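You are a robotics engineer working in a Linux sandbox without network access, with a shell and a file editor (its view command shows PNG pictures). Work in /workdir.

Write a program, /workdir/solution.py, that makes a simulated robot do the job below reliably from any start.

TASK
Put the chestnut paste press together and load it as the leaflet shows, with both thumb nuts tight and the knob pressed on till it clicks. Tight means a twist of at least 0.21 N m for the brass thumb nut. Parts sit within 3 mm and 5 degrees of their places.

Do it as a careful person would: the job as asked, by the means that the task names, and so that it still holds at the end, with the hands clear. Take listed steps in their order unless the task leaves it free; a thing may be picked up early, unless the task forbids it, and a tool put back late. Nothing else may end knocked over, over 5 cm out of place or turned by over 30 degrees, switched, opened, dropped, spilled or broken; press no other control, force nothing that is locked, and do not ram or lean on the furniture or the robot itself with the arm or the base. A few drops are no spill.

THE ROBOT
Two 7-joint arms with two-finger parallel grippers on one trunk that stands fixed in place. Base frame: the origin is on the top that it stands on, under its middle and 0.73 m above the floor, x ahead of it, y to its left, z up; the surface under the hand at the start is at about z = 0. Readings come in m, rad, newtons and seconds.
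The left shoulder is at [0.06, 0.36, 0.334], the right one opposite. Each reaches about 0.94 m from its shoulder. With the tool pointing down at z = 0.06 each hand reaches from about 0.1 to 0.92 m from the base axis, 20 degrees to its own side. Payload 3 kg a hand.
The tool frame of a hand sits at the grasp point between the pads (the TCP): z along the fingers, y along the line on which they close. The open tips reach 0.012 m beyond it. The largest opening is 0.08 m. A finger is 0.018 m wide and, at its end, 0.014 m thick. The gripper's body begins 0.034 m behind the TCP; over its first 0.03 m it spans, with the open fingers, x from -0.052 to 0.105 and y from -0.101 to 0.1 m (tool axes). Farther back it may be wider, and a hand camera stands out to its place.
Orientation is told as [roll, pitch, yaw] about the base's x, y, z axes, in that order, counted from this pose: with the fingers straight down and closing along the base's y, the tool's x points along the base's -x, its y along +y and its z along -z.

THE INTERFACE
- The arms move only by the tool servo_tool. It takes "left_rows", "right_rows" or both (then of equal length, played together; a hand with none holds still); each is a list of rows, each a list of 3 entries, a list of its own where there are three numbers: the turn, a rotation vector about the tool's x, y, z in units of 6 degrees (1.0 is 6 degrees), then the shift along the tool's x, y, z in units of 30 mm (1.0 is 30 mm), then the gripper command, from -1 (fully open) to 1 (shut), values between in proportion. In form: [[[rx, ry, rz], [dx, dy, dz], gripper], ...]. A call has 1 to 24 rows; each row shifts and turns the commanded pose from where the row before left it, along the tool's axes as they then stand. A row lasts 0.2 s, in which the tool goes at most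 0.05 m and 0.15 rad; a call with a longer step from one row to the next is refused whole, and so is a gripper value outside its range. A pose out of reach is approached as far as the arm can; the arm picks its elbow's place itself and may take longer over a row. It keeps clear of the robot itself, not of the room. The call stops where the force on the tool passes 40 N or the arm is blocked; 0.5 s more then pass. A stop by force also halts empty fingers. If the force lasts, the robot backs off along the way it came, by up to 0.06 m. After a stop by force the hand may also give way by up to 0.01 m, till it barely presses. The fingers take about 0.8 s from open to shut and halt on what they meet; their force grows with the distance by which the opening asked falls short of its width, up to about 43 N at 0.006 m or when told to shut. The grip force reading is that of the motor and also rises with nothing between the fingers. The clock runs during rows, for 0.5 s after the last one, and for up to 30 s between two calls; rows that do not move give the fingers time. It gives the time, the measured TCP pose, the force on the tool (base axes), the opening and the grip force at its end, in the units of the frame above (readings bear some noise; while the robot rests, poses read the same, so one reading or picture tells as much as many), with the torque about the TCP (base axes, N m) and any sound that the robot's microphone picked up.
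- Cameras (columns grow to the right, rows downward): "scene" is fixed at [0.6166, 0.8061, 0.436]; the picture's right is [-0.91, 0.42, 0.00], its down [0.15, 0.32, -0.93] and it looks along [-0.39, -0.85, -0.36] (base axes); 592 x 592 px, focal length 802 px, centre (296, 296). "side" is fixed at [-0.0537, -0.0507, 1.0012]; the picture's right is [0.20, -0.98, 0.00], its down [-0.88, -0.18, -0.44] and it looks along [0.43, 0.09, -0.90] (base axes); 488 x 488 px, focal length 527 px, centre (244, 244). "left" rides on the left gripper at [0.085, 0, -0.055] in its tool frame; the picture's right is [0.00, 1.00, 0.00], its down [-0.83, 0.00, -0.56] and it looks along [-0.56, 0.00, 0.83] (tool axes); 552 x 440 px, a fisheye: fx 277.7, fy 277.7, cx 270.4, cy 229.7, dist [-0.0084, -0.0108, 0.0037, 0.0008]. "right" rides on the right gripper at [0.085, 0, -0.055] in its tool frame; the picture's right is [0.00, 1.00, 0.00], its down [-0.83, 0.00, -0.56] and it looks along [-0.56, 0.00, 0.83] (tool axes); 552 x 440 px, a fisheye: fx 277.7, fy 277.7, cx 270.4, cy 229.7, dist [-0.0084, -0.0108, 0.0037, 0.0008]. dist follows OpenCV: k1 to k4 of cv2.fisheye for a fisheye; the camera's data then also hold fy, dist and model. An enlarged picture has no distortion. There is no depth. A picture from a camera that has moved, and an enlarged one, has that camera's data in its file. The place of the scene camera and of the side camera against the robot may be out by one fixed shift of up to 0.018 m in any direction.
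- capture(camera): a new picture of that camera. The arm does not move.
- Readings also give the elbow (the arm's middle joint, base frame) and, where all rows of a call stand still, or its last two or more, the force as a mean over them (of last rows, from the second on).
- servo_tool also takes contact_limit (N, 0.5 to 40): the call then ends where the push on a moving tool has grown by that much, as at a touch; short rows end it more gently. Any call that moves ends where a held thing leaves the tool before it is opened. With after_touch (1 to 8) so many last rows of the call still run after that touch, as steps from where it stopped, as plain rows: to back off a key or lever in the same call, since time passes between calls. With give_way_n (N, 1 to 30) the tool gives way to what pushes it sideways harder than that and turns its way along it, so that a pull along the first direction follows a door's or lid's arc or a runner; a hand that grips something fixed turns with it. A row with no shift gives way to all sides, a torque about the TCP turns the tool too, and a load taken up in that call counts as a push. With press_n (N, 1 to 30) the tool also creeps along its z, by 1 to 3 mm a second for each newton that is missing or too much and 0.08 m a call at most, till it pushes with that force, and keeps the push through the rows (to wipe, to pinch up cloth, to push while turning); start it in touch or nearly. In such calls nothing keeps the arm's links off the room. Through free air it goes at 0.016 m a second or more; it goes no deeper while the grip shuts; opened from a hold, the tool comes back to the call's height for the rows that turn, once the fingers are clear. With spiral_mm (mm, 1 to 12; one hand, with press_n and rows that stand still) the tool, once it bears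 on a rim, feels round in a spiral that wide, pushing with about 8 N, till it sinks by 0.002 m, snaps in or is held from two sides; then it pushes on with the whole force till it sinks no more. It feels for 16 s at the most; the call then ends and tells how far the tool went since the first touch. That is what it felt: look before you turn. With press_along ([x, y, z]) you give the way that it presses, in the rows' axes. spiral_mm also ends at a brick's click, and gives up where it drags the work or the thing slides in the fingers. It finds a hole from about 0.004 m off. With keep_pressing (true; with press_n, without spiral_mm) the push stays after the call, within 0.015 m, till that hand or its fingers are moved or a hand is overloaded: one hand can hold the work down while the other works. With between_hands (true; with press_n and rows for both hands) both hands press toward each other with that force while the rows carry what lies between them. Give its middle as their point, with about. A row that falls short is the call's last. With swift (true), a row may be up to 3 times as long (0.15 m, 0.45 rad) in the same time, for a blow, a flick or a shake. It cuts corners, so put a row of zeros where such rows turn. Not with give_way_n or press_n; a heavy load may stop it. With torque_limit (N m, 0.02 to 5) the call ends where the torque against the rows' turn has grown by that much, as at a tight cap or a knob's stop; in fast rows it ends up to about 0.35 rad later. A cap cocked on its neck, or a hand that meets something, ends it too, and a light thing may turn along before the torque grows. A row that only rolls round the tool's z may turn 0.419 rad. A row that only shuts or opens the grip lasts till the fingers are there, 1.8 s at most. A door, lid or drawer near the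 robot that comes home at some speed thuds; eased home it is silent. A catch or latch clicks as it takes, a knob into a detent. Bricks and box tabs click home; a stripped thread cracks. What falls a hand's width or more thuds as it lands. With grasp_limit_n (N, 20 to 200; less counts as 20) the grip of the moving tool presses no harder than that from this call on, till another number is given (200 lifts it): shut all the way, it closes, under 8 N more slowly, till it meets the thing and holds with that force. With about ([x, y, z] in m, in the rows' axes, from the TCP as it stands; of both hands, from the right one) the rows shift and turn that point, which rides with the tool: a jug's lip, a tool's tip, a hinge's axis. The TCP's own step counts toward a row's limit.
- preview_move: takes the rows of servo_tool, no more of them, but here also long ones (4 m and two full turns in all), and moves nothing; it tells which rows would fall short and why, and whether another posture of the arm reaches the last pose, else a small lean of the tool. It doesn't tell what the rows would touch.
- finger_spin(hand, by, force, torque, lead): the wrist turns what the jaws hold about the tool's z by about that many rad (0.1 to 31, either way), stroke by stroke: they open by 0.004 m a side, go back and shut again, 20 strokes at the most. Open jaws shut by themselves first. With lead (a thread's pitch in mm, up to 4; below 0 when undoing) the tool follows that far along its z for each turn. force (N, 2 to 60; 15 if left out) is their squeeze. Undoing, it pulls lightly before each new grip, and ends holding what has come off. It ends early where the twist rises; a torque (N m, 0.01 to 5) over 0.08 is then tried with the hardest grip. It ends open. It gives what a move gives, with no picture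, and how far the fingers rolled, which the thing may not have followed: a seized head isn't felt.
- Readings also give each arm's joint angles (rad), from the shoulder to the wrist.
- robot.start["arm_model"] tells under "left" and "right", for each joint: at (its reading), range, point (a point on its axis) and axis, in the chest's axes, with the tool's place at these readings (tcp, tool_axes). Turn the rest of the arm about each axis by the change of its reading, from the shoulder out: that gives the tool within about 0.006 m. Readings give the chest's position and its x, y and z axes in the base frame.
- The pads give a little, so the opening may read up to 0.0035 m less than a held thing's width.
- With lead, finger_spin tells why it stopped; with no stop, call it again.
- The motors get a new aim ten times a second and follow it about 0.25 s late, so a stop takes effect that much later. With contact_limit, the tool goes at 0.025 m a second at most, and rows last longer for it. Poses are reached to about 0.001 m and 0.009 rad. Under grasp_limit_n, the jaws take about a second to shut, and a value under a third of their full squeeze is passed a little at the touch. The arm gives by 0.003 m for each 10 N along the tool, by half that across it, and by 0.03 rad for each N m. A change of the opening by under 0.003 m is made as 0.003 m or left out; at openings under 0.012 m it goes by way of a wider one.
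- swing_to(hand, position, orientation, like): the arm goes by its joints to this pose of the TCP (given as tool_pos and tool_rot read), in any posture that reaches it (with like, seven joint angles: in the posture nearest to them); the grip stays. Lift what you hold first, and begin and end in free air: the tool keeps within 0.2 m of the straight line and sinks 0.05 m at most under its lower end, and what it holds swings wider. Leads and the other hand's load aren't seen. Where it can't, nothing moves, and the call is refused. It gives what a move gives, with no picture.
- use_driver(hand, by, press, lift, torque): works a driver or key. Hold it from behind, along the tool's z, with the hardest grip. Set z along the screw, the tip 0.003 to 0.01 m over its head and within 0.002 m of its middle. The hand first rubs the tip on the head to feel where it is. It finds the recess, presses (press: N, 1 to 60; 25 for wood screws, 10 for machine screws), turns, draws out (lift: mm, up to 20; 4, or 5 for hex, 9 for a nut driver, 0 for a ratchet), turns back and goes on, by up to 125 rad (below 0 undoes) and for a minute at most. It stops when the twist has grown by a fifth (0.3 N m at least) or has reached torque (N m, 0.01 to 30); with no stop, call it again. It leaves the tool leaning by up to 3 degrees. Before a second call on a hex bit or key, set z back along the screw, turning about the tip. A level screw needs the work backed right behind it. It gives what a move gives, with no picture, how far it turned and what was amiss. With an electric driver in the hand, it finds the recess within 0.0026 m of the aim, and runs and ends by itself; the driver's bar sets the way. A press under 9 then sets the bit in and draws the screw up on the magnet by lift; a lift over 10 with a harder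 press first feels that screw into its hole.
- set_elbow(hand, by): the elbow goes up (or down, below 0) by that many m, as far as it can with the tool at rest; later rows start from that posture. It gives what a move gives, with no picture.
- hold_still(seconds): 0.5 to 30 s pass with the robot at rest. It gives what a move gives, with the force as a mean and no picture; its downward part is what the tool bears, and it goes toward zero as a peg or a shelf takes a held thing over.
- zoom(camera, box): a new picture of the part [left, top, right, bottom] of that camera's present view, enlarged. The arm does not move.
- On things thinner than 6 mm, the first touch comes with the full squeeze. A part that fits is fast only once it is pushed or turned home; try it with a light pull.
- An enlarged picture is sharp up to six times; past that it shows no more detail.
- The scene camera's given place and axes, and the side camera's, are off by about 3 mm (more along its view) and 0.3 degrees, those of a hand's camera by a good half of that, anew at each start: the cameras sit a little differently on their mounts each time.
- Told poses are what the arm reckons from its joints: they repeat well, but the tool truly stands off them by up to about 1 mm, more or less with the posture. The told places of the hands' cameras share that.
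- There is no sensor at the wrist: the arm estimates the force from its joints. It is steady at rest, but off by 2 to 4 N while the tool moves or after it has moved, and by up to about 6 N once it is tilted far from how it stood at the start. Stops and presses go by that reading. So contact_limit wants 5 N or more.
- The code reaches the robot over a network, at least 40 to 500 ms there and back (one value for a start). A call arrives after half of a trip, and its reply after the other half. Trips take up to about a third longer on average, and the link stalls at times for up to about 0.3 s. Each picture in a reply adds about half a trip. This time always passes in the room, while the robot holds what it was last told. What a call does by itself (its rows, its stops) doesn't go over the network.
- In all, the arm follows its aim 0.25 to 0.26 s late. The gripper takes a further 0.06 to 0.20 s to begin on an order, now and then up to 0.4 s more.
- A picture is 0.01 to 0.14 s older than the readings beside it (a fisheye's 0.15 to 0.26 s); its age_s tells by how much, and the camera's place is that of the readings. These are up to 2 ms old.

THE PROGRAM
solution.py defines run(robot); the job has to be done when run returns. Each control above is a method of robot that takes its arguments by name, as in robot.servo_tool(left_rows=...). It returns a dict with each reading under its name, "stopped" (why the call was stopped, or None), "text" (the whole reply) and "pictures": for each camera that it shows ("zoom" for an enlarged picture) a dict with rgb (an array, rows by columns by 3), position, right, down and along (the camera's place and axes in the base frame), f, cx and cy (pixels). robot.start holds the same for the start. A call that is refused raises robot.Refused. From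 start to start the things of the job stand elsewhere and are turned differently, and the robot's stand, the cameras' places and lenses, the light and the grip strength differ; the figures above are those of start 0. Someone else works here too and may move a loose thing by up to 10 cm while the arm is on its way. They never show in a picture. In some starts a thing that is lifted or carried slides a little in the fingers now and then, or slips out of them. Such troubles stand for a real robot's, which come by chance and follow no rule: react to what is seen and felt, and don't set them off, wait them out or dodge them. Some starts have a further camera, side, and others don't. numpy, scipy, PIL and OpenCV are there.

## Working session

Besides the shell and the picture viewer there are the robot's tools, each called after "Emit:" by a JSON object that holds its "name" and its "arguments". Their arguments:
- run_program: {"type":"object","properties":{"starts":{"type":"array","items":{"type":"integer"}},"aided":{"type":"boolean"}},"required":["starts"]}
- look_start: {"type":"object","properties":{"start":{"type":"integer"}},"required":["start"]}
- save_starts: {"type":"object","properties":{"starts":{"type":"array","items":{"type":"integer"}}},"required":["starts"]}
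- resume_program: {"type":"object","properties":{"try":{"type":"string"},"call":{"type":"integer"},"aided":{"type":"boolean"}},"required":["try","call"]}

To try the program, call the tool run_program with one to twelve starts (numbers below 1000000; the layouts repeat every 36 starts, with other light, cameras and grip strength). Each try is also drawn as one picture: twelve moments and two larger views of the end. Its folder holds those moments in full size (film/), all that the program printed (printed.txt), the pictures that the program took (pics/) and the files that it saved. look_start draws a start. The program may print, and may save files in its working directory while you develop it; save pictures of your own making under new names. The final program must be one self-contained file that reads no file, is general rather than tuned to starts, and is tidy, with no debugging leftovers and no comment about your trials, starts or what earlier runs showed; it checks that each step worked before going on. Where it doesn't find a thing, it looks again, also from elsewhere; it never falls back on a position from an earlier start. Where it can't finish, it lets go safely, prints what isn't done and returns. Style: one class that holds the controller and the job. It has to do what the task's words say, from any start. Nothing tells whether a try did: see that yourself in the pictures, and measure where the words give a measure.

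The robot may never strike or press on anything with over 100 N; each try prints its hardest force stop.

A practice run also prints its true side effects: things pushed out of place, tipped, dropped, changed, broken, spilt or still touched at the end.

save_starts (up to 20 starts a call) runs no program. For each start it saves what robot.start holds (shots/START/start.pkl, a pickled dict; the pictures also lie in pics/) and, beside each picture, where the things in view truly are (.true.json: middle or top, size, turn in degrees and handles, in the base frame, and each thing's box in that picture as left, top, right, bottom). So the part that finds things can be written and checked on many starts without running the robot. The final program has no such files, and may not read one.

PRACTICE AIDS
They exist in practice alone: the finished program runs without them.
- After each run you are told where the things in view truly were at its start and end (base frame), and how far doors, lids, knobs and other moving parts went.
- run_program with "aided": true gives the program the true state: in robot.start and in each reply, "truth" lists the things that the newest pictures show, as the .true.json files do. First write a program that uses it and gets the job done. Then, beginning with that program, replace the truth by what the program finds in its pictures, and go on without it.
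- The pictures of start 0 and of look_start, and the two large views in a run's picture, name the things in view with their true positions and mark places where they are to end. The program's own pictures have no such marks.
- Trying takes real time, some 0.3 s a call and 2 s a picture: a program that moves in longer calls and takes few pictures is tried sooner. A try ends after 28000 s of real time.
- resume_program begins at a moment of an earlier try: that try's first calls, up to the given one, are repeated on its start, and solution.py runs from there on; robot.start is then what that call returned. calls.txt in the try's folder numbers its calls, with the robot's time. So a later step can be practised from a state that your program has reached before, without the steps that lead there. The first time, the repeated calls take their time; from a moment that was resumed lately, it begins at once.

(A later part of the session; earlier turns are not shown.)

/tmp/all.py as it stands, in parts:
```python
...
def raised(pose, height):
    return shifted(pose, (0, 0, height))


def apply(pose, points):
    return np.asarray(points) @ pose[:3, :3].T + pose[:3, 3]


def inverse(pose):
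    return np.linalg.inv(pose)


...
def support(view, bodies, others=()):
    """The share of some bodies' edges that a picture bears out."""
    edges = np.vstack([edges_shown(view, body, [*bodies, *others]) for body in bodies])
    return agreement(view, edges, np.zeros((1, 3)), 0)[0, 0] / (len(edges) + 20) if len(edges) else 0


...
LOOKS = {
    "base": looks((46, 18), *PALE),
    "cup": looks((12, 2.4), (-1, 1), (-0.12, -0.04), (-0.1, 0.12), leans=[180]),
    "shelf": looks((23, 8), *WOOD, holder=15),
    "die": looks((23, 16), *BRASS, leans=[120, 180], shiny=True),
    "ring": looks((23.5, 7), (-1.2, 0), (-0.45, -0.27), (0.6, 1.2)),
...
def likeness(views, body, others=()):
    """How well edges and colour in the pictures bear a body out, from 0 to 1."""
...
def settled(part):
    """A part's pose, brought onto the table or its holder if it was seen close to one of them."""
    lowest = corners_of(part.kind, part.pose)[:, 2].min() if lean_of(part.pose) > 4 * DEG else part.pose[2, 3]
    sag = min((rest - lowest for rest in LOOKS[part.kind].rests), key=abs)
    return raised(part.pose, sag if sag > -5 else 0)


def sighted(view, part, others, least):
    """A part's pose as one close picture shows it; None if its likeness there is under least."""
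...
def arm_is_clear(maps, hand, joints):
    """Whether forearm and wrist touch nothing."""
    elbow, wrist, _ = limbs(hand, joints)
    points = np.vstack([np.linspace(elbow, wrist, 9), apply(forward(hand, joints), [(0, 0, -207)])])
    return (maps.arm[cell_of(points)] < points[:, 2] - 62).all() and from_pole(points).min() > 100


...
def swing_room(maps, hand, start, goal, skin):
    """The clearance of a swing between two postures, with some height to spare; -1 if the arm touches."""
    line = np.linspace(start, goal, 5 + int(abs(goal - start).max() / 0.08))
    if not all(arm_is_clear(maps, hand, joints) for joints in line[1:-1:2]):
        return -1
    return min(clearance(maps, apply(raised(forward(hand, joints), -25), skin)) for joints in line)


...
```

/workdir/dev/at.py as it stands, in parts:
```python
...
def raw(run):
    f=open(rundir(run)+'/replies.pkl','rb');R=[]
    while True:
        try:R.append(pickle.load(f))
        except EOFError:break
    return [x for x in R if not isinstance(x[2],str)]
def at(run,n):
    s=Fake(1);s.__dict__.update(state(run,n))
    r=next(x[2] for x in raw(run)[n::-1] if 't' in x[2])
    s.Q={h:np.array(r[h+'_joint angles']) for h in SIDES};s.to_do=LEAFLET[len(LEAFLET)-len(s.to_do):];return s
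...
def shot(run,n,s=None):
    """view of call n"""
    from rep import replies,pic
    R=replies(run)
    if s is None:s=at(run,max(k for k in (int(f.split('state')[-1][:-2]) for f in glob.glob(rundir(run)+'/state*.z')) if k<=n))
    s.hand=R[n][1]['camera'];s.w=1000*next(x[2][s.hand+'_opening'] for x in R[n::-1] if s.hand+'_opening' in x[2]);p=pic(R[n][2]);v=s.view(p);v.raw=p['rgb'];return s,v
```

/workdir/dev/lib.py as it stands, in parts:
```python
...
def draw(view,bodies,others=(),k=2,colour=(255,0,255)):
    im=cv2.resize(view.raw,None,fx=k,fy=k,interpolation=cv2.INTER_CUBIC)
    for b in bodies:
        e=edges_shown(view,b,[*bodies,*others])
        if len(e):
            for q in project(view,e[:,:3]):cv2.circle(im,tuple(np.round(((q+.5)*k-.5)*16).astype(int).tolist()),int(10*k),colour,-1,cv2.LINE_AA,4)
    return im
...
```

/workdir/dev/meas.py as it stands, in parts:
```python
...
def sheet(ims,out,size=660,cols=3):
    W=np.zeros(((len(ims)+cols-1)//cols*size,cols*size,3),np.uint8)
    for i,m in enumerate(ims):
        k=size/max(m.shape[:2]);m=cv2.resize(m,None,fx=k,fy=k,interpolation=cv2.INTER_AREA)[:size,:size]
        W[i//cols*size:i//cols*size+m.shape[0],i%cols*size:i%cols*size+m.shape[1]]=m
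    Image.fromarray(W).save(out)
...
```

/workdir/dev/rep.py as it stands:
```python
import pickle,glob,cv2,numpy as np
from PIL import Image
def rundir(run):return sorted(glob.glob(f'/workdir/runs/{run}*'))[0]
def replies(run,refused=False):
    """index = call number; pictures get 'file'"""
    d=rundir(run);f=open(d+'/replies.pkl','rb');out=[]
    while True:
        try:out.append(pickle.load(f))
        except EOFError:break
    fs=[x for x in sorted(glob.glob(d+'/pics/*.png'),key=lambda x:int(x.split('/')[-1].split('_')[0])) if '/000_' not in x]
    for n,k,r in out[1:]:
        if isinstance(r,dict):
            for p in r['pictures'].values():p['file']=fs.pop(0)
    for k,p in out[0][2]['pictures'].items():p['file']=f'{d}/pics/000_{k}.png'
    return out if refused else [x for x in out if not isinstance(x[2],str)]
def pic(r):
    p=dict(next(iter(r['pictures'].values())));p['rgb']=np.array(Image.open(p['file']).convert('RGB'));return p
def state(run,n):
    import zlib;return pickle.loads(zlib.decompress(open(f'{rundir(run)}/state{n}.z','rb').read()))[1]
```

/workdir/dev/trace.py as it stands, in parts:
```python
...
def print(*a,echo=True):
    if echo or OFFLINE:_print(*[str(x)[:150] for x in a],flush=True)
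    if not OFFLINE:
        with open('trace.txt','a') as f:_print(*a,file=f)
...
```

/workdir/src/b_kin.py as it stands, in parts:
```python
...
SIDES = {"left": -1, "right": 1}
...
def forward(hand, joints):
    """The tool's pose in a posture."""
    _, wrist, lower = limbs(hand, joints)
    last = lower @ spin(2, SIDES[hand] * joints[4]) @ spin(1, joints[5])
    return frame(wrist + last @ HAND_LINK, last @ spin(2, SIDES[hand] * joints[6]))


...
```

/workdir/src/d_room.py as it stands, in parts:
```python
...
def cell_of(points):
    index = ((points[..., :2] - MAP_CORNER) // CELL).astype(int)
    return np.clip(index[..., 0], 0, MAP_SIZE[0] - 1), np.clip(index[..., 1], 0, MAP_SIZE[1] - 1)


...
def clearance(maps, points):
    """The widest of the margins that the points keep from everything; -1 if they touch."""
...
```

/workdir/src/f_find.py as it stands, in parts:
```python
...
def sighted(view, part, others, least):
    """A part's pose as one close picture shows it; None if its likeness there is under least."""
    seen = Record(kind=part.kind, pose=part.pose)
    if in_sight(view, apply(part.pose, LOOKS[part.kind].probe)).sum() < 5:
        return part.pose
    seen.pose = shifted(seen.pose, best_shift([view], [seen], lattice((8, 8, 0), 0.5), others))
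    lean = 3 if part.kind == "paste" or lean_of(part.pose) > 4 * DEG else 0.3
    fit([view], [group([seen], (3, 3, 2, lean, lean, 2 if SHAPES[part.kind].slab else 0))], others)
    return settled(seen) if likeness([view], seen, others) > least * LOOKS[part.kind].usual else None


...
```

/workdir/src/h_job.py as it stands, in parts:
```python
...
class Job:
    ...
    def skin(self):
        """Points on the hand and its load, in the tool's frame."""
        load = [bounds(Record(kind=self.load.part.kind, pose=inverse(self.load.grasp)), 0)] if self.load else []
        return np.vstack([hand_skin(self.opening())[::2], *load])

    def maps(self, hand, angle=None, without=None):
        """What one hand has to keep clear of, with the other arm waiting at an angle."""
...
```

View /workdir/runs/042_start10/film.png

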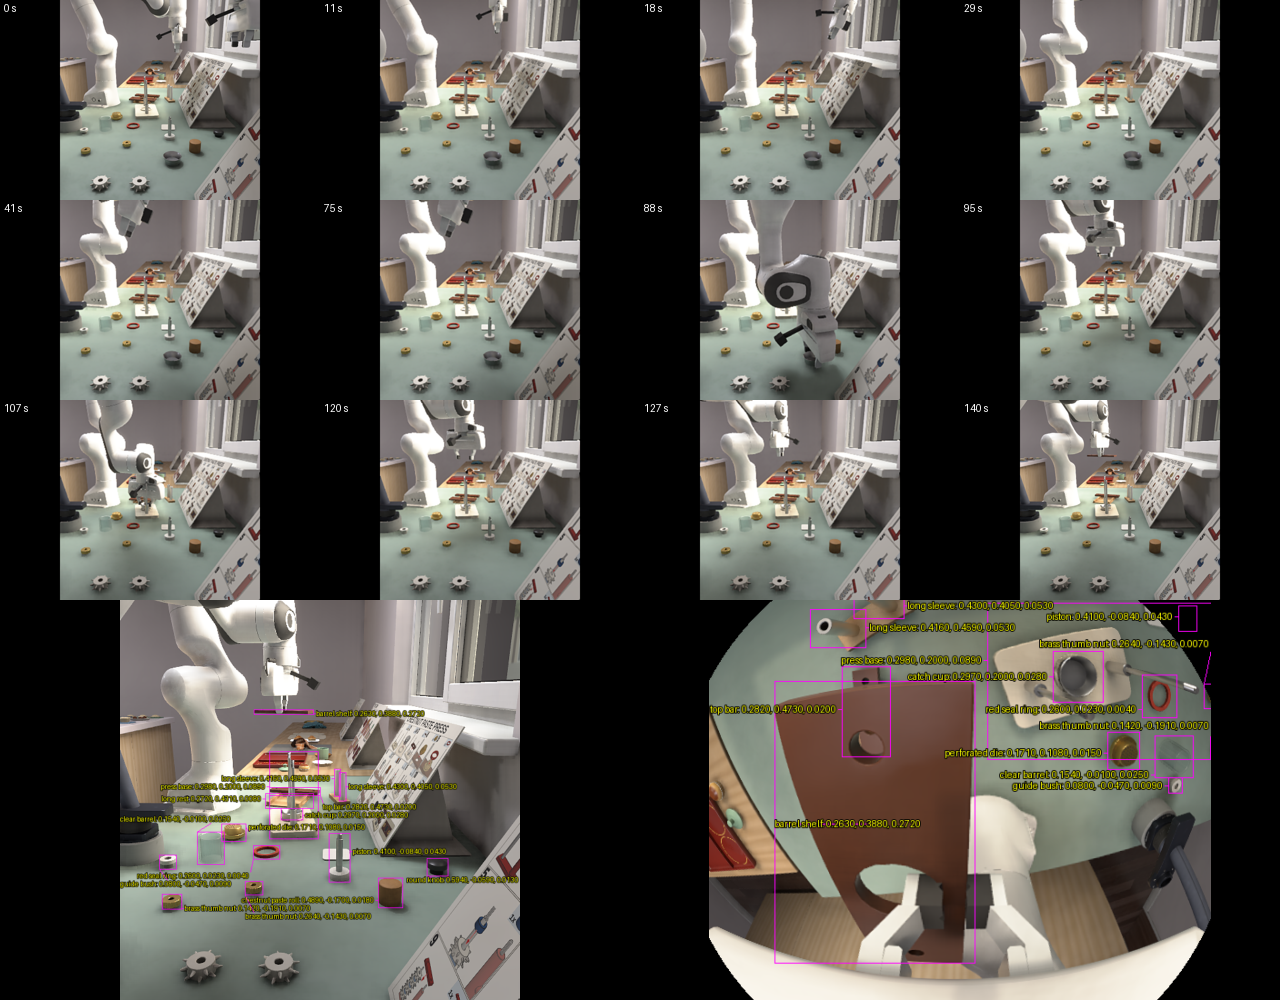

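```bash
cd /workdir && cat dev/at.py; ls runs/042_start10/; grep -E "PLAN|hover|use" runs/042_start10/trace.txt | sed -E 's/ +/ /g' | cut -c1-200; cat dev/plantest3.py
```

```text
import sys;sys.path.insert(0,'/workdir/dev')
from plantest2 import *
from rep import state,rundir
import pickle
def raw(run):
    f=open(rundir(run)+'/replies.pkl','rb');R=[]
    while True:
        try:R.append(pickle.load(f))
        except EOFError:break
    return [x for x in R if not isinstance(x[2],str)]
def at(run,n):
    s=Fake(1);s.__dict__.update(state(run,n))
    r=next(x[2] for x in raw(run)[n::-1] if 't' in x[2])
    s.Q={h:np.array(r[h+'_joint angles']) for h in SIDES};s.to_do=LEAFLET[len(LEAFLET)-len(s.to_do):];return s
def resurvey(run,n):
    """views of the survey that ended at call n, with the present code"""
    from rep import replies,pic
    s=at(run,n);R=replies(run);wide=[];close=[]
    for i in range(n,0,-1):
        if R[i][0]=='capture':
            s.hand=R[i][1]['camera'];s.w=80
            for L,j in((wide,i),(close,i+1)):p=pic(R[j][2]);v=s.view(p);v.raw=p['rgb'];L.append(v)
            if len(wide)==6:break
    return s,wide,close
def shot(run,n,s=None):
    """view of call n"""
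    from rep import replies,pic
    R=replies(run)
    if s is None:s=at(run,max(k for k in (int(f.split('state')[-1][:-2]) for f in glob.glob(rundir(run)+'/state*.z')) if k<=n))
    s.hand=R[n][1]['camera'];s.w=1000*next(x[2][s.hand+'_opening'] for x in R[n::-1] if s.hand+'_opening' in x[2]);p=pic(R[n][2]);v=s.view(p);v.raw=p['rgb'];return s,v
calls.txt
film
film.png
pics
printed.txt
replies.pkl
solution.py
state36.z
state68.z
trace.txt
#36 42s PLAN cup cost 4.7 right tilt 0 pick 1.3 put 3.3 cpu 2
#40 79s . r hover [ 413. -235.8 290.1] w=66.0 F [-0.2 1.3 -1.9] 
#41 79s . hover ok r [ 412.9 -236.2 22. ] 1.3 [ 0.3 -0.5 -0. 2.7 -0. 1. -0. ] [ 0.3 0.3 0. 2.8 -0. 0.1 -0. ]
#51 96s . r hover<bring [296.6 200.5 289.8] u=267.6 w=52.8 F [-0.7 0.2 -1.9] 
#52 96s . hover ok r [296.2 200.6 40. ] 3.3 [ 1.2 0.2 0. 1.9 -0. 1. 0.1] [ 1.2 0.6 0. 2. -0. 0.5 0.1]
#68 118s PLAN shelf cost 6.5 right tilt 0 pick 1.5 put 5.0 cpu 0
#72 127s . r hover [256.1 367.7 281.2] w=24.3 F [ 0.2 -1.9 0.5] 
#73 127s . hover ok r [255.6 367.7 28.5] 1.5 [ 1.3 0.7 0. 1.1 -0. 1.3 -1.6] [ 1.3 1.1 0. 1.2 -0. 0.9 -1.6]
#81 140s HOVER refused r [276. 196.5 75.5] 5.0 [ 1.2 0.2 -0. 2. 0. 1. -0.5] [ 1.2 0.5 -0. 2. 0. 0.6 -0.5]
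#81 140s HOVER refused r [319.6 203.9 75. ] 12.5 [ 0.2 0.5 1.1 1.8 -0.5 1.1 -3.4] [ 0.6 0.7 0.5 1.9 -0.5 0.7 -3.4]
#81 140s HOVER refused r [276. 196.5 75. ] 30.0 [ 1.2 0.2 -0. 2. 0. 1. -0.5] [ 1.2 0.5 -0. 2. 0. 0.6 -0.5]
#81 140s HOVER refused r [319.6 203.9 75. ] 37.5 [ 0.2 0.5 1.1 1.8 -0.5 1.1 -3.4] [ 0.6 0.7 0.5 1.9 -0.5 0.7 -3.4]
#81 140s HOVER refused r [307.9 -30. 13. ] 1.7 [ 0.9 -0.3 -0. 2.6 -0. 0.9 -0.6] [ 0.9 0.4 0. 2.6 -0. 0.1 -0.6]
#81 140s HOVER refused r [352.1 -30. 13. ] 5.6 [-0.9 0.9 1.9 2.4 -0.8 1.2 -3.2] [ 0.3 0.5 0.4 2.5 -0.7 0.3 -3.3]
#81 140s HOVER refused r [307.9 -30. 13. ] 26.7 [ 0.9 -0.3 -0. 2.6 -0. 0.9 -0.6] [ 0.9 0.4 0. 2.6 -0. 0.1 -0.6]
#81 140s HOVER refused r [352.1 -30. 13. ] 30.6 [-0.9 0.9 1.9 2.4 -0.8 1.2 -3.2] [ 0.3 0.5 0.4 2.5 -0.7 0.3 -3.3]
#81 140s HOVER refused r [307.9 -30. 13. ] 51.7 [ 0.9 -0.3 -0. 2.6 -0. 0.9 -0.6] [ 0.9 0.4 0. 2.6 -0. 0.1 -0.6]
#81 140s HOVER refused r [352.1 -30. 13. ] 61.6 [-0.9 0.9 1.9 2.4 -0.8 1.2 -3.2] [ 0.3 0.5 0.4 2.5 -0.7 0.3 -3.3]
#81 140s HOVER refused r [307.9 -30. 13. ] 76.7 [ 0.9 -0.3 -0. 2.6 -0. 0.9 -0.6] [ 0.9 0.4 0. 2.6 -0. 0.1 -0.6]
#81 140s HOVER refused r [352.1 -30. 13. ] 86.6 [-0.9 0.9 1.9 2.4 -0.8 1.2 -3.2] [ 0.3 0.5 0.4 2.5 -0.7 0.3 -3.3]
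#81 140s HOVER refused r [307.9 -30. 13. ] 101.7 [ 0.9 -0.3 -0. 2.6 -0. 0.9 -0.6] [ 0.9 0.4 0. 2.6 -0. 0.1 -0.6]
#81 140s HOVER refused r [352.1 -30. 13. ] 117.6 [-0.9 0.9 1.9 2.4 -0.8 1.2 -3.2] [ 0.3 0.5 0.4 2.5 -0.7 0.3 -3.3]
#81 140s HOVER refused r [307.9 -30. 13. ] 126.7 [ 0.9 -0.3 -0. 2.6 -0. 0.9 -0.6] [ 0.9 0.4 0. 2.6 -0. 0.1 -0.6]
#81 140s HOVER refused r [352.1 -30. 13. ] 142.6 [-0.9 0.9 1.9 2.4 -0.8 1.2 -3.2] [ 0.3 0.5 0.4 2.5 -0.7 0.3 -3.3]
#81 140s HOVER refused r [307.9 -30. 13. ] 151.7 [ 0.9 -0.3 -0. 2.6 -0. 0.9 -0.6] [ 0.9 0.4 0. 2.6 -0. 0.1 -0.6]
#81 140s HOVER refused r [352.1 -30. 13. ] 173.6 [-0.9 0.9 1.9 2.4 -0.8 1.2 -3.2] [ 0.3 0.5 0.4 2.5 -0.7 0.3 -3.3]
#81 140s HOVER refused r [307.9 -30. 13. ] 176.7 [ 0.9 -0.3 -0. 2.6 -0. 0.9 -0.6] [ 0.9 0.4 0. 2.6 -0. 0.1 -0.6]
#81 140s HOVER refused r [352.1 -30. 13. ] 198.6 [-0.9 0.9 1.9 2.4 -0.8 1.2 -3.2] [ 0.3 0.5 0.4 2.5 -0.7 0.3 -3.3]
#81 140s HOVER refused r [307.9 -30. 13. ] 201.7 [ 0.9 -0.3 -0. 2.6 -0. 0.9 -0.6] [ 0.9 0.4 0. 2.6 -0. 0.1 -0.6]
#81 140s HOVER refused r [307.9 -30. 13. ] 226.7 [ 0.9 -0.3 -0. 2.6 -0. 0.9 -0.6] [ 0.9 0.4 0. 2.6 -0. 0.1 -0.6]
#81 140s HOVER refused r [352.1 -30. 13. ] 229.6 [-0.9 0.9 1.9 2.4 -0.8 1.2 -3.2] [ 0.3 0.5 0.4 2.5 -0.7 0.3 -3.3]
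#81 140s HOVER refused r [307.9 -30. 13. ] 251.7 [ 0.9 -0.3 -0. 2.6 -0. 0.9 -0.6] [ 0.9 0.4 0. 2.6 -0. 0.1 -0.6]
#81 140s HOVER refused r [352.1 -30. 13. ] 256.0 [-0.9 0.9 1.9 2.4 -0.8 1.2 -3.2] [ 0.3 0.5 0.4 2.5 -0.7 0.3 -3.3]
#81 140s HOVER refused r [352.1 -30. 13. ] 279.6 [-0.9 0.9 1.9 2.4 -0.8 1.2 -3.2] [ 0.3 0.5 0.4 2.5 -0.7 0.3 -3.3]
#81 140s HOVER refused r [307.9 -30. 13. ] 282.7 [ 0.9 -0.3 -0. 2.6 -0. 0.9 -0.6] [ 0.9 0.4 0. 2.6 -0. 0.1 -0.6]
#81 140s HOVER refused r [352.1 -30. 13. ] 304.6 [-0.9 0.9 1.9 2.4 -0.8 1.2 -3.2] [ 0.3 0.5 0.4 2.5 -0.7 0.3 -3.3]
#81 140s HOVER refused r [307.9 -30. 13. ] 307.7 [ 0.9 -0.3 -0. 2.6 -0. 0.9 -0.6] [ 0.9 0.4 0. 2.6 -0. 0.1 -0.6]
#81 140s HOVER refused r [307.9 -30. 13. ] 332.7 [ 0.9 -0.3 -0. 2.6 -0. 0.9 -0.6] [ 0.9 0.4 0. 2.6 -0. 0.1 -0.6]
#81 140s HOVER refused r [352.1 -30. 13. ] 335.6 [-0.9 0.9 1.9 2.4 -0.8 1.2 -3.2] [ 0.3 0.5 0.4 2.5 -0.7 0.3 -3.3]
#81 140s HOVER refused r [307.9 -30. 13. ] 357.7 [ 0.9 -0.3 -0. 2.6 -0. 0.9 -0.6] [ 0.9 0.4 0. 2.6 -0. 0.1 -0.6]
#81 140s HOVER refused r [352.1 -30. 13. ] 362.0 [-0.9 0.9 1.9 2.4 -0.8 1.2 -3.2] [ 0.3 0.5 0.4 2.5 -0.7 0.3 -3.3]
#81 140s HOVER refused r [352.1 -30. 13. ] 385.6 [-0.9 0.9 1.9 2.4 -0.8 1.2 -3.2] [ 0.3 0.5 0.4 2.5 -0.7 0.3 -3.3]
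#81 140s HOVER refused r [307.9 -30. 13. ] 388.7 [ 0.9 -0.3 -0. 2.6 -0. 0.9 -0.6] [ 0.9 0.4 0. 2.6 -0. 0.1 -0.6]
#81 140s HOVER refused r [352.1 -30. 13. ] 410.6 [-0.9 0.9 1.9 2.4 -0.8 1.2 -3.2] [ 0.3 0.5 0.4 2.5 -0.7 0.3 -3.3]
#81 140s HOVER refused r [307.9 -30. 13. ] 413.7 [ 0.9 -0.3 -0. 2.6 -0. 0.9 -0.6] [ 0.9 0.4 0. 2.6 -0. 0.1 -0.6]
#81 140s HOVER refused r [307.9 -30. 13. ] 438.7 [ 0.9 -0.3 -0. 2.6 -0. 0.9 -0.6] [ 0.9 0.4 0. 2.6 -0. 0.1 -0.6]
#81 140s HOVER refused r [352.1 -30. 13. ] 441.6 [-0.9 0.9 1.9 2.4 -0.8 1.2 -3.2] [ 0.3 0.5 0.4 2.5 -0.7 0.3 -3.3]
#81 140s HOVER refused r [307.9 -30. 13. ] 463.7 [ 0.9 -0.3 -0. 2.6 -0. 0.9 -0.6] [ 0.9 0.4 0. 2.6 -0. 0.1 -0.6]
# offline on real surveyed rooms
from at import *
def first(st):
    if os.path.exists(f'/workdir/dev/room{st}.pkl'):s=Fake(1);s.__dict__.update(pickle.load(open(f'/workdir/dev/room{st}.pkl','rb')));return s
    return Fake(st)
def rehearse(s,until=None,limit=13):
    for step in list(s.to_do):
        if step.kind==until:return
        for k in range(8):
            parts=[part for part in s.loose if part.kind==step.kind]
            p=min((s.plan(step,part) for part in parts),key=lambda p:p.cost);part=parts[0]
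            if p.cost==np.inf or crampedness(s.press[0].pose)>1:
                t0=time.time()
                p=s.plan_room(step,parts[0],s.tracks()+s.clearings(parts[0])*int(p.cost==np.inf)) or p;print(f'ROOM({step.kind},{time.time()-t0:.0f}s)',end=' ')
                if p.cost==np.inf:print(step.kind,'NONE',part.pose[:2,3].round(),end=', ');s.loose=[q for q in s.loose if q is not part];break
            h=p.pick.hand;s.r='';s.w=step.width+12;s.load=None;s.use(h,p.angle);s.swing(p.pick.high)
            if not p.part:
                print(f"drag {h[0]}{lean_of(p.pick.tool@frame(rotation=FINGERS_DOWN))/DEG:.0f} {p.cost:.0f} {p.way[:2].round()} -> {p.end[:2,3].round()} {yaw_of(p.end)/DEG:.0f} [{s.r}]",end=', ');s.press=moved_press(s.press,p.end);continue
            part=p.part;s.loose=[q for q in s.loose if q is not part]
            s.load=Record(part=part,grasp=p.put.grasp);s.swing(p.put.high);s.load=None
            if p.cost>limit or 'X' in s.r or part.kind!=step.kind:print(f"{part.kind} {h[0]}{lean_of(p.pick.tool@frame(rotation=FINGERS_DOWN))/DEG:.0f} {p.pick.cost:.0f}+{p.put.cost:.0f}{'' if p.final else 'R'} [{s.r}]",end=', ')
            if p.final:break
            part.pose=p.put.stance;s.loose.append(part)
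        part.pose=s.seat_of(step);s.press.append(part);s.to_do.pop(0)
def picture(s):
    H=np.maximum(s.room.heights,robot_heights())
    for p in s.loose+s.press:stamp_part(H,p.kind,p.pose)
    return cv2.applyColorMap((np.sqrt(np.clip(H,0,300)/300)*255).astype(np.uint8),cv2.COLORMAP_TURBO)[100:530,150:900][::-1,::-1,::-1].copy()
if __name__=='__main__':
  for st in map(int,sys.argv[1:]):
    s=first(st%100);t0=time.time();print(st,end=': ')
    if st>=100:
        rng=np.random.default_rng(st);P=[p for p in s.loose if p.kind not in('shelf','bar','sleeve')];X=[p.pose[:2,3].copy() for p in P]
        for p,i in zip(P,rng.permutation(len(P))):p.pose=p.pose.copy();p.pose[:2,3]=X[i]
    rehearse(s,limit=13 if st<100 else 35);print('%.0fs'%(time.time()-t0),flush=True)
```

```bash
cd /workdir && cat dev/plantest2.py | head -60; dev/py <<'EOF'
from plantest3 import *
s=at('042_start10',68)
R=raw('042_start10');r=R[81][2]
s.Q={h:np.array(r[h+'_joint angles']) for h in SIDES};s.hand='right';s.w=8.7
part=[p for p in s.loose if p.kind=='shelf'][0];s.loose=[p for p in s.loose if p is not part]
tool=forward('right',np.array(R[80][2]['right_joint angles']))
s.load=Record(part=part,grasp=inverse(part.pose)@tool)
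m=s.maps('right');sk=s.skin();P=apply(raised(forward('right',s.Q['right']),-25),sk)
i,j=cell_of(P);bad=m.hand[0][i,j]>=P[:,2];print(s.Q,P[bad][:10],m.hand[0][i,j][bad][:10],clearance(m,P))
print(swing_room(m,'right',s.Q['right'],s.Q['right'],sk),arm_is_clear(m,'right',s.Q['right']))
EOF
```

```text
# offline: true layouts -> plan all steps and routes
import sys;sys.path.insert(0,'/workdir/dev')
from lib import *
exec(open('/workdir/src/h_job.py').read())
class Fake(Job):
    def __init__(s,st):
        T=layout(st);s.doubted=[];s.shunned=[];s.way=None;s.hand='left';s.load=None;s.to_do=list(LEAFLET);s.Q={h:PARKED for h in SIDES};s.r=''
        B=[Record(kind=NAMES[t['name']],pose=tpose(t)) for t in T if t['name'] in NAMES];s.press=[b for b in B if b.kind=='base'];s.loose=[b for b in B if b.kind!='base'];s.press=levelled(s.press)
        H=np.zeros(MAP_SIZE,np.float32);stamp(H,np.array([(x,y) for x in(710,990) for y in(-990,990)]),2000)
        L=[t for t in T if t['name']=='press leaflet'];c=np.array(L[0]['centre'])*1000 if L else np.array([590,s.press[0].pose[1,3]+30,0])
        for k in range(0,170,5):stamp(H,np.array([(x,c[1]+y) for x in(c[0]-96+k-8,900) for y in(-215,215)]),min(8+k*1.65,280))
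        bare=H==0
        for b in B:
            if b.kind in('shelf','bar','sleeve'):bare&=~footprint(b,25)
        s.room=Record(heights=H,bare=bare,brink=651,holders=np.zeros(MAP_SIZE,bool))
    def joints(s,h=None):return s.Q[h or s.hand]
    def opening(s,h=None):return s.w
    def swing(s,q):
        s.r+=str(len(route(s.maps(s.hand),s.hand,s.joints(),q,s.skin())) or 'X')
        s.Q[s.hand]=q;return True
if __name__=='__main__':
  for st in map(int,sys.argv[1:]):
    s=Fake(st);t0=time.time();print(st,end=': ')
    for step in LEAFLET:
        for k in range(3):
            p=min((s.plan(step,part) for part in s.loose if part.kind==step.kind),key=lambda p:p.cost)
            if p.cost==np.inf:print(step.kind,'NONE',end=', ');part=next(q for q in s.loose if q.kind==step.kind);s.loose=[q for q in s.loose if q is not part];break
            h=p.pick.hand;part=p.part;s.r='';s.w=step.width+12;s.load=None;s.use(h,p.angle);s.swing(p.pick.high);s.loose=[q for q in s.loose if q is not part]
            s.load=Record(part=part,grasp=p.put.grasp);s.swing(p.put.high);s.load=None
            if p.cost>13 or 'X' in s.r:print(f"{step.kind} {h[0]}{lean_of(p.pick.tool@frame(rotation=FINGERS_DOWN))/DEG:.0f} {p.pick.cost:.0f}+{p.put.cost:.0f}{'' if p.final else 'R'} [{s.r}]",end=', ')
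            if p.final:break
            part.pose=p.put.stance;s.loose.append(part)
        part.pose=s.seat_of(step);s.press.append(part);s.to_do.pop(0)
    print('%.0fs'%(time.time()-t0),flush=True)
{'left': array([-2.57,  0.2 , -0.34,  0.61,  0.09,  2.34, -0.04]), 'right': array([ 1.13,  0.75,  0.28,  1.11, -0.2 ,  1.31, -1.54])} [[185.31 406.83 244.12]
 [185.31 406.83 244.12]
 [182.18 393.21 244.07]
 [182.18 393.21 244.07]
 [179.04 379.59 244.03]
 [179.04 379.59 244.03]
 [185.31 406.81 252.12]
 [185.31 406.81 252.12]
 [182.17 393.19 252.07]
 [182.17 393.19 252.07]] [420. 420. 420. 420. 420. 420. 420. 420. 420. 420.] -1
-1 True
```

```bash
cd /workdir && dev/e <<'EOF'
sub('G','''    """The shortest chain of swings to a posture that keeps clear of the room; empty if there is none."""
''','''    """The shortest chain of swings to a posture that keeps clear of the room; empty if there is none.
    What is too close to something at the start only has to get no closer."""
    if swing_room(maps, hand, start, start, skin) < 0:
        points = apply(raised(forward(hand, start), -25), skin)
        skin = skin[[clearance(maps, point[None]) >= 6 for point in points]]
''')
EOF
sed -n '/^#670 /,/^#680 /p;/^#710 /,/^#903 /p' runs/042_start11/trace.txt | sed -E 's/ +/ /g' | grep -vE "grip<screw|r screw_down" | cut -c1-170 | head -150
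```

```text
#670 1151s . l rise<fit_in [377.2 384.6 276.7] w=36.4 F [ 1.3 0.6 -1.2] 
#670 1151s ===== nut
#670 1151s PLAN nut cost 6.4 right tilt 0 pick 0.7 put 5.1 cpu 1
#671 1155s . l swing_straight<swing [114.5 826.1 568.9] w=36.4 F [ 1.1 1.2 -2.3] 
#672 1158s . l swing_straight<swing [-364.4 510.4 746.4] w=36.4 F [ 2.1 1.3 -1.8] 
#673 1160s . r grip [ 91.9 -808.6 747.1] w=41.7 F [ 0.1 1.5 -0.9] 
#674 1163s . r swing_straight<swing [ 347.9 -359.7 720.6] w=41.7 F [ 0.9 1. -1. ] 
#675 1165s . r swing_straight<swing [441.6 -67. 528.8] w=41.7 F [ 0.4 1.5 -0.8] 
#676 1167s . r swing_straight<swing [202.9 164.6 288. ] w=41.7 F [0.3 1.5 0.5] 
#677 1168s . r hover [203.1 164.5 288. ] w=41.7 F [0.4 1.3 0.8] 
#678 1168s . hover ok r [202.8 164.3 20. ] 0.7 [ 1.3 0. 0. 2.1 -0. 1. -1. ] [ 1.3 0.6 0. 2.2 -0. 0.4 -1. ]
#679 1168s PART nut moved [0. 0. 0.] like 0.00 ERR nut [-1.8 0.1 0. ] lean 0.0/0
nut: the nut is not where it was
#680 1169s . r grip<free_hand [203.2 164.5 288. ] w=49.7 F [0.3 1.4 0.8] 
#710 1206s SURVEY cpu 18 base [317.7 365.7] -161 nut(203,164):0.52 knob(295,-13):0.78
#710 1206s ===== nut
#710 1206s PLAN nut cost 7.6 right tilt 0 pick 1.9 put 5.1 cpu 1
#711 1227s . l swing_straight<swing [443.8 408. 491. ] w=79.8 F [ 0.6 -0.8 -1.6] 
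#712 1229s . l swing_straight<swing [286.3 731.8 601.7] w=79.8 F [ 1.1 0.1 -2. ] 
#713 1231s . l swing_straight<swing [-93.6 789.2 689.8] w=79.8 F [ 1. -1. -2.3] 
#714 1234s . l swing_straight<swing [-364.2 510.2 746.9] w=79.8 F [ 2. -1.4 -1.9] 
#715 1235s . r grip [ 91.7 -808.3 747.2] w=39.7 F [ 0.7 2.3 -0.4] 
#716 1238s . r swing_straight<swing [ 347.3 -360. 720.5] w=39.7 F [ 0.4 0.5 -0.4] 
#717 1240s . r swing_straight<swing [441.2 -67.4 528.7] w=39.7 F [ 0. 1.6 -0.7] 
#718 1242s . r swing_straight<swing [202.8 164.9 287.9] w=39.7 F [0.1 0.5 0.2] 
#719 1243s . r hover [202.6 164.4 287.6] w=39.7 F [0.6 1. 0.7] 
#720 1243s . hover ok r [202.9 164.4 20. ] 1.9 [ 1.3 0. 0. 2.1 -0. 1. -1.8] [ 1.3 0.6 0. 2.2 -0. 0.4 -1.8]
#721 1243s PART nut moved [ 1.7 -1.9 0. ] like 0.79 ERR nut [ 0.6 0.5 -0. ] lean 0.0/0
#722 1246s . r go_down<take [204.5 162.8 75.3] w=39.7 F [-0.1 1.1 0. ] 
#723 1248s . r go_down<take [204.3 162.8 50.9] w=39.7 F [0.5 1.8 0.8] 
#724 1248s PART nut moved [-0.5 0.3 0. ] like 0.20 ERR nut [ 0. 0.2 -0. ] lean 0.0/0
#725 1249s . r take [204.3 162.3 30.5] w=39.7 F [0.8 0.9 0.2] 
#726 1251s . r take [203.4 162.9 20.3] w=39.7 F [ 0.1 1.3 -0.3] 
#727 1252s . r grip<take [203.4 162.9 20.3] w=26.5 F [ 0.1 1.4 -0.4] 
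#728 1255s . r rise<fit_in [203.5 162.3 288.7] u=268.4 w=26.5 F [ 0.3 0.5 -0.6] 
#729 1257s . r swing_straight<swing [258.7 345.5 287.9] u=267.6 w=26.5 F [ 0.8 0.5 -1.2] 
#730 1258s . r hover<bring [258.8 345.3 288.1] u=267.8 w=26.5 F [ 0.9 0.4 -1.2] 
#731 1258s . hover ok r [259.1 345.4 188. ] 5.1 [ 1.3 0.6 -0. 1.3 0. 1.2 -1.3] [ 1.3 0.7 -0. 1.4 0. 1. -1.3]
#732 1258s LOAD nut change [-0.2 0. 0.7] [-0. -1. -0.] sup 0.59 ERR nut [-0.1 -0.2 -0.9] lean 0.9/0 | prior nut [ 0.2 -0.2 -0.2] lean 0.1/0
#732 1258s PRESS 8 moved [ 0.8 -1.7 -2.2] -0.1 sup 0.74 ERR base [-0.1 1. -2.2] lean 0.2/0 dyaw 0.1 REL [ 0.1 -1.2 -1.2]
#733 1260s . r go_down<look_over_seat [259.8 344.1 259.1] u=238.1 w=26.5 F [ 0.9 0.3 -0.4] 
#734 1262s . r go_down<look_over_seat [259.9 344.2 234.9] u=213.9 w=26.5 F [-0.5 1.3 0.2] 
#735 1262s LOAD nut change [ 0. -0.1 0.1] [ 0.1 0.8 -0. ] sup 0.76 ERR nut [ 0.6 0.5 -0.6] lean 0.7/1 | prior nut [ 0.4 0.6 -0.4] lean 0.1/1
#735 1262s PRESS 3 moved [0. 0.3 0.1] 0.0 sup 0.78 ERR base [-0.3 0.7 -2.1] lean 0.2/0 dyaw 0.1 REL [ 0.8 -0.2 -1.5]
#736 1265s . r pass_gate<insert [258.5 344.8 211.4] u=190.3 w=26.5 F [0.8 0.9 0.1] 
#737 1266s . r pass_gate<insert [259.6 344.8 204.9] u=183.8 w=26.5 F [ 0.3 1. -0.2] 
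#738 1267s . r pass_gate<insert [259.4 344.9 202.5] u=181.4 w=26.5 F [0.2 1.2 0. ] 
#739 1268s . r pass_gate<insert [259.4 344.7 199.8] u=178.7 w=26.5 F [0.5 0.6 0.4] 
#740 1270s . r lower_to<pass_gate [259.4 344.7 194.2] u=173.1 w=26.5 F [ 0.2 0.4 -0.7] 
#741 1271s . r slide_home<insert [259.5 344.4 192.4] u=171.3 w=26.5 F [ 0.8 0.2 -0.8] 
#742 1272s . r lower_to<slide_home [259.7 344.4 189.7] u=168.6 w=26.4 F [ 1.8 0.3 -0.2] STOP the force on the tool changed by as much as was asked; the 
#743 1273s . r roll<screw_down [260. 344.6 189.6] w=26.4 F [ 1.6 1.9 -0.3] tq 0.04 
#745 1276s . r roll<screw_down [259.9 344.8 189.3] w=38.4 F [ 0.6 0.9 -0.8] tq 0.02 
#748 1280s . r roll<screw_down [259.9 344.8 189.6] w=26.4 F [3.7 2.7 0.8] tq 0.0 
#750 1282s . r roll<screw_down [259.2 344.3 189.8] w=38.4 F [-0.2 1.4 -0.4] tq 0.0 
#753 1286s . r roll<screw_down [260. 344.6 188.8] w=26.9 F [ 3. -1.5 1.2] tq 0.02 
#755 1289s . r roll<screw_down [258.9 345.3 189.1] w=38.0 F [ 0.7 1.6 -0.3] tq -0.01 
#758 1293s . r roll<screw_down [259.9 345. 187.8] w=26.9 F [ 2. 1.8 -0.4] tq -0.05 
#760 1295s . r roll<screw_down [259.4 345.2 188.3] w=38.0 F [ 1.3 1.8 -0.1] tq 0.05 
#763 1299s . r roll<screw_down [259.8 344.8 187.5] w=26.6 F [ 0.6 5.2 -0.3] tq 0.1 
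#765 1302s . r roll<screw_down [259.4 344.3 187.8] w=37.6 F [0.6 1.3 0. ] tq 0.1 
#768 1306s . r roll<screw_down [260.1 344.6 187.2] w=26.4 F [ 3.2 3.6 -0.1] tq 0.03 
#770 1309s . r roll<screw_down [259.1 344.9 187.7] w=38.4 F [ 1.1 1.9 -0.3] tq 0.02 
#773 1313s . r roll<screw_down [259.9 344.6 187.2] w=26.9 F [ 1.7 1.7 -0.5] tq -0.09 
#775 1316s . r roll<screw_down [259.9 344.7 187.3] w=38.0 F [-0.2 1.7 -0.5] tq -0.04 
#778 1319s . r roll<screw_down [259.6 344.9 186.7] w=26.9 F [ 3.2 2.7 -0.2] tq 0.04 
#780 1322s . r roll<screw_down [259.4 344.8 187.5] w=38.0 F [ 0.8 2.3 -0.1] tq -0.09 
#783 1326s . r roll<screw_down [260. 344.6 186.1] w=26.6 F [ 4.6 3.2 -0.2] tq 0.05 
#785 1328s . r roll<screw_down [259.3 344.7 186.3] w=37.6 F [-0.1 2.1 -0.5] tq 0.03 
#788 1332s . r roll<screw_down [259.6 344.7 186. ] w=26.4 F [ 3.7 2.1 -0.1] tq 0.1 
#790 1335s . r roll<screw_down [259. 344.9 186.5] w=38.4 F [0.1 1.2 0.3] tq -0.1 
#793 1339s . r roll<screw_down [259.9 344.8 185.9] w=26.9 F [1.8 1.7 0.6] tq 0.07 
#795 1342s . r roll<screw_down [259.6 344.1 185.4] w=38.0 F [1.2 2.3 0.5] tq 0.01 
#798 1346s . r roll<screw_down [260.1 344.5 186.1] w=26.9 F [ 2.1 -1.5 0.1] tq 0.01 
#800 1348s . r roll<screw_down [259.3 344.9 186.2] w=38.0 F [ 1.1 1.8 -0.4] tq -0.04 
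#803 1352s . r roll<screw_down [260. 344.9 185.9] w=26.5 F [1.1 2.2 1.5] tq 0.05 
#805 1355s . r roll<screw_down [259.3 344.7 185.7] w=37.5 F [0.6 0.9 0.1] tq -0.03 
#808 1359s . r roll<screw_down [260. 344.4 185.2] w=26.4 F [ 4.4 2.7 -0.1] tq -0.02 
#810 1362s . r roll<screw_down [258.8 344.7 184.7] w=38.4 F [ 1.3 0.6 -0.5] tq 0.08 
#813 1366s . r roll<screw_down [260.1 343.9 184.6] w=26.9 F [ 1.5 -3.9 1.6] tq 0.02 
#815 1369s . r roll<screw_down [260.3 345.5 184.5] w=38.0 F [0.9 1.8 0.7] tq -0.07 
#818 1373s . r roll<screw_down [259.7 345.4 184. ] w=26.9 F [ 4.1 5.4 -0.4] tq 0.03 
#820 1376s . r roll<screw_down [258.8 344.1 184.1] w=38.0 F [ 1. 1.7 -1. ] tq 0.04 
#823 1380s . r roll<screw_down [260. 344.4 184.1] w=26.5 F [ 4.3 -2.3 0.6] tq 0.08 
#825 1383s . r roll<screw_down [259.7 344.8 183.9] w=37.5 F [ 0.7 0.2 -0.6] tq 0.05 
#828 1387s . r roll<screw_down [260. 344.7 184.5] w=26.4 F [ 3.7 3.6 -0.2] tq 0.05 
#830 1390s . r roll<screw_down [258.2 345.5 184.4] w=38.4 F [0.7 0.8 0.2] tq 0.0 
#833 1393s . r roll<screw_down [259.9 344.2 183.5] w=26.9 F [ 0.4 1.5 -0.6] tq 0.02 
#835 1396s . r roll<screw_down [260. 344.2 183.2] w=38.0 F [ 0.4 1.5 -0.8] tq 0.0 
#838 1400s . r roll<screw_down [260. 344.7 183. ] w=26.9 F [ 2. 1. -0.5] tq -0.04 
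#840 1404s . r roll<screw_down [259.8 344.4 183.1] w=38.0 F [ 2. 2.2 -0.8] tq 0.02 
#843 1408s . r roll<screw_down [259.6 345.1 183. ] w=26.6 F [ 4.4 4.4 -0.8] tq -0.05 
#845 1410s . r roll<screw_down [258.7 345.2 183.8] w=37.6 F [ 1. 1. -0.6] tq 0.08 
#848 1414s . r roll<screw_down [260.2 344.2 182.6] w=26.4 F [0.3 1.5 0.3] tq 0.06 
#850 1417s . r roll<screw_down [259.2 344.3 182.4] w=38.4 F [0.8 1.7 0.4] tq -0.04 
#853 1421s . r roll<screw_down [259.8 344.4 183.2] w=26.4 F [ 1.5 0.9 -0.9] tq 0.06 
#855 1424s . r roll<screw_down [259.8 344.4 183.2] w=38.4 F [0.8 1.1 0.1] tq -0.06 
#858 1428s . r roll<screw_down [259.7 344.8 183.1] w=26.9 F [ 0.8 0.2 -0.4] tq 0.11 
#860 1430s . r roll<screw_down [258.9 345.2 182.9] w=38.0 F [ 0.7 2. -0.4] tq 0.0 
#863 1435s . r roll<screw_down [259.9 344.8 183.5] w=26.9 F [ 0.5 3.2 -0.9] tq 0.09 
#865 1438s . r roll<screw_down [259.9 345.1 183.3] w=38.0 F [ 0.6 1. -1. ] tq -0.03 
#868 1441s . r roll<screw_down [259.8 344.5 182.8] w=26.9 F [2.9 1.6 0. ] tq 0.11 
#870 1444s . r roll<screw_down [259.2 344.2 181.8] w=38.0 F [ 0.8 1.1 -0.3] tq -0.08 
#873 1448s . r roll<screw_down [259.5 345.2 183.6] w=26.9 F [ 0.4 1.5 -0.6] tq -0.02 
#875 1450s . r roll<screw_down [258.7 344.9 183.3] w=37.8 F [ 0.9 1.9 -0.9] tq -0.08 
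#878 1454s . r roll<screw_down [259.8 344.8 183.3] w=27.1 F [1. 1. 0.3] tq 0.08 
#880 1457s . r roll<screw_down [259.7 344.8 183.1] w=38.0 F [ 1.3 2.4 -1.3] tq 0.11 
#883 1461s . r roll<screw_down [259.8 344.7 182.7] w=27.1 F [0.4 1.3 0.3] tq 0.15 
#885 1464s . r roll<screw_down [259.9 344.8 182.5] w=38.0 F [ 2.1 0.3 -1.1] tq -0.11 
#888 1467s . r roll<screw_down [259.7 345. 183.6] w=26.9 F [ 2.8 2.9 -0.5] tq 0.11 
#890 1470s . r roll<screw_down [259.6 344.6 183.1] w=38.0 F [ 1.1 1.3 -0.2] tq -0.03 
#893 1473s . r roll<screw_down [259.7 344.3 183.1] w=26.9 F [ 0.2 0.4 -0.8] tq -0.02 STOP the torque grew by the amount asked; the commanded pose is 
#895 1475s . r roll<screw_down [259.8 344.3 183.1] w=38.0 F [ 1.1 1.7 -0.4] tq -0.08 
#898 1479s . r roll<screw_down [257.8 344.3 182.9] w=26.5 F [-0.2 -1. 0.3] tq 0.07 STOP the torque grew by the amount asked; the commanded pose is 
#899 1480s . r grip<let_go [258.9 344.4 182.9] w=36.4 F [ 1.1 2. -0.5] 
#900 1482s . r let_go<fit_in [259.1 344.4 195.7] w=36.4 F [0.6 0.9 0.4] 
#901 1484s . r fit_in [258.5 344.4 240.6] w=36.4 F [ 1. 1.7 -0.5] 
#902 1484s SEAT nut sup 0.69 off [ 0.2 0.1 -1.1] ERR nut [-0.2 0.3 -1.1] lean 0.3/0
#903 1486s . r rise<fit_in [258.4 344.5 276.3] w=36.4 F [ 1.5 2. -1.1] 
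```

```bash
cd /workdir && sed -n '/^#590 /,/^#669 /p' runs/042_start11/trace.txt | sed -E 's/ +/ /g' | grep -E "roll" | grep -E "w=2" | cut -c1-140; dev/py <<'EOF'
from plantest3 import *
ims=[]
for n in(679,721,724):
    s,v=shot('042_start11',n)
    ims.append(draw(v,[p for p in s.loose if p.kind=='nut']))
sheet(ims,400,3)
R=raw('042_start11')
print([t for t in R[902][2]['truth'] if 'nut' in t['name']])
EOF
```

```text
#595 1015s . l roll<screw_down [378. 384.3 189.3] w=26.9 F [ 2.6 0.3 -1.8] tq 0.02 
#600 1024s . l roll<screw_down [376.8 384.2 189.4] w=26.9 F [ 1.9 -4.1 -0.3] tq -0.09 
#605 1034s . l roll<screw_down [376.1 384.2 188.3] w=26.9 F [-0.7 -7.6 -1.2] tq -0.14 
#610 1043s . l roll<screw_down [377. 384.6 187.7] w=26.9 F [ 2.5 -3.3 -1.1] tq 0.04 
#615 1053s . l roll<screw_down [376.7 384.1 186. ] w=26.7 F [-2.3 -2.8 0.5] tq -0.03 
#620 1063s . l roll<screw_down [376.5 384.2 185.3] w=26.5 F [-1. -2.5 1.1] tq 0.01 
#625 1073s . l roll<screw_down [376.6 384.3 184.9] w=26.4 F [ 0.6 -4.5 2.5] tq 0.07 
#630 1082s . l roll<screw_down [377.3 384.5 183.8] w=26.5 F [-1.6 -6.3 1. ] tq -0.04 
#635 1093s . l roll<screw_down [376.8 384.5 182.7] w=26.4 F [-1.4 -5.6 1.2] tq -0.15 
#640 1102s . l roll<screw_down [378.2 385.1 183.1] w=26.8 F [ 1.4 -0.1 -0.5] tq 0.01 
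#645 1112s . l roll<screw_down [377.8 385.1 183.2] w=26.8 F [ 2.1 -4.4 1.4] tq 0.11 
#650 1122s . l roll<screw_down [378.2 385.1 183.8] w=26.7 F [ 0.7 -4.8 -0.7] tq 0.19 
#655 1132s . l roll<screw_down [378.5 385.1 182.7] w=26.7 F [ 2.8 -5.2 -4. ] tq 0.06 
#660 1140s . l roll<screw_down [377.5 384.5 182.4] w=26.4 F [ 3.3 -0.2 -3. ] tq -0.12 STOP the torque grew by the amount asked; the commande
#665 1145s . l roll<screw_down [377. 385.1 182.4] w=26.4 F [ 1.4 -1.1 -1.9] tq -0.09 STOP the torque grew by the amount asked; the commanded
[{'name': 'chestnut paste roll', 'centre': [0.318, 0.366, 0.109], 'size': [0.037, 0.037, 0.035], 'yaw': 117.0, 'tilt': 0, 'foot_top_z': [0.091, 0.126]}, {'name': 'brass thumb nut', 'centre': [0.26, 0.345, 0.169], 'size': [0.028, 0.028, 0.014], 'yaw': 175.0, 'tilt': 0, 'foot_top_z': [0.162, 0.176]}, {'name': 'brass thumb nut', 'centre': [0.378, 0.385, 0.169], 'size': [0.028, 0.028, 0.014], 'yaw': 133.0, 'tilt': 0, 'foot_top_z': [0.162, 0.176]}]
```

View /workdir/pics/a.png

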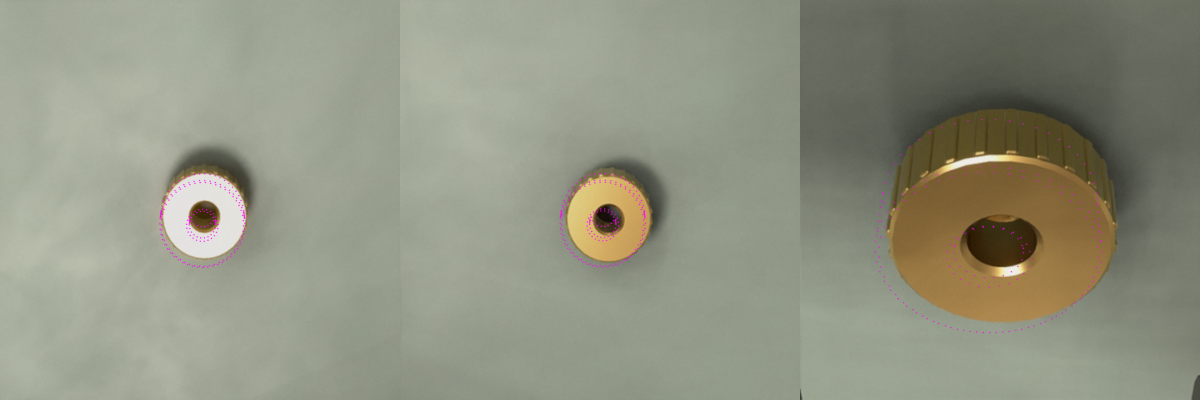

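```bash
cd /workdir && dev/e <<'EOF'
sub('F','''    """A part's pose as one close picture shows it; None if its likeness there is under least."""''',
'''    """A part's pose as one close picture shows it; None if its likeness there is under least,
    unless its edges alone leave no doubt."""''')
sub('F','''    return settled(seen) if likeness([view], seen, others) > least * LOOKS[part.kind].usual else None
''','''    if likeness([view], seen, others) > least * LOOKS[part.kind].usual or support(view, [seen], others) > 0.5:
        return settled(seen)
    return None
''')
sub('dev/plantest2.py','s.doubted=[]','s.doubts=[]')
EOF
dev/py <<'EOF'
from plantest3 import *
for n in(679,721,724):
    s,v=shot('042_start11',n)
    p=[p for p in s.loose if p.kind=='nut'][0]
    out=[]
    for k in('nut','bush','knob','die'):
        q=Record(kind=k,pose=p.pose);P=sighted(v,q,(),0.0);q.pose=P if P is not None else q.pose
        out.append('%s %.2f %.2f'%(k,support(v,[q]),likeness([v],q)))
    print(n,out,sighted(v,p,(),.5) is not None)
EOF
```

```text
679 ['nut 0.71 0.00', 'bush 0.43 0.44', 'knob 0.34 0.02', 'die 0.13 0.00'] True
721 ['nut 0.77 0.81', 'bush 0.43 0.00', 'knob 0.37 0.01', 'die 0.15 0.00'] True
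724 ['nut 0.18 0.19', 'bush 0.15 0.00', 'knob 0.11 0.00', 'die 0.04 0.00'] True
```

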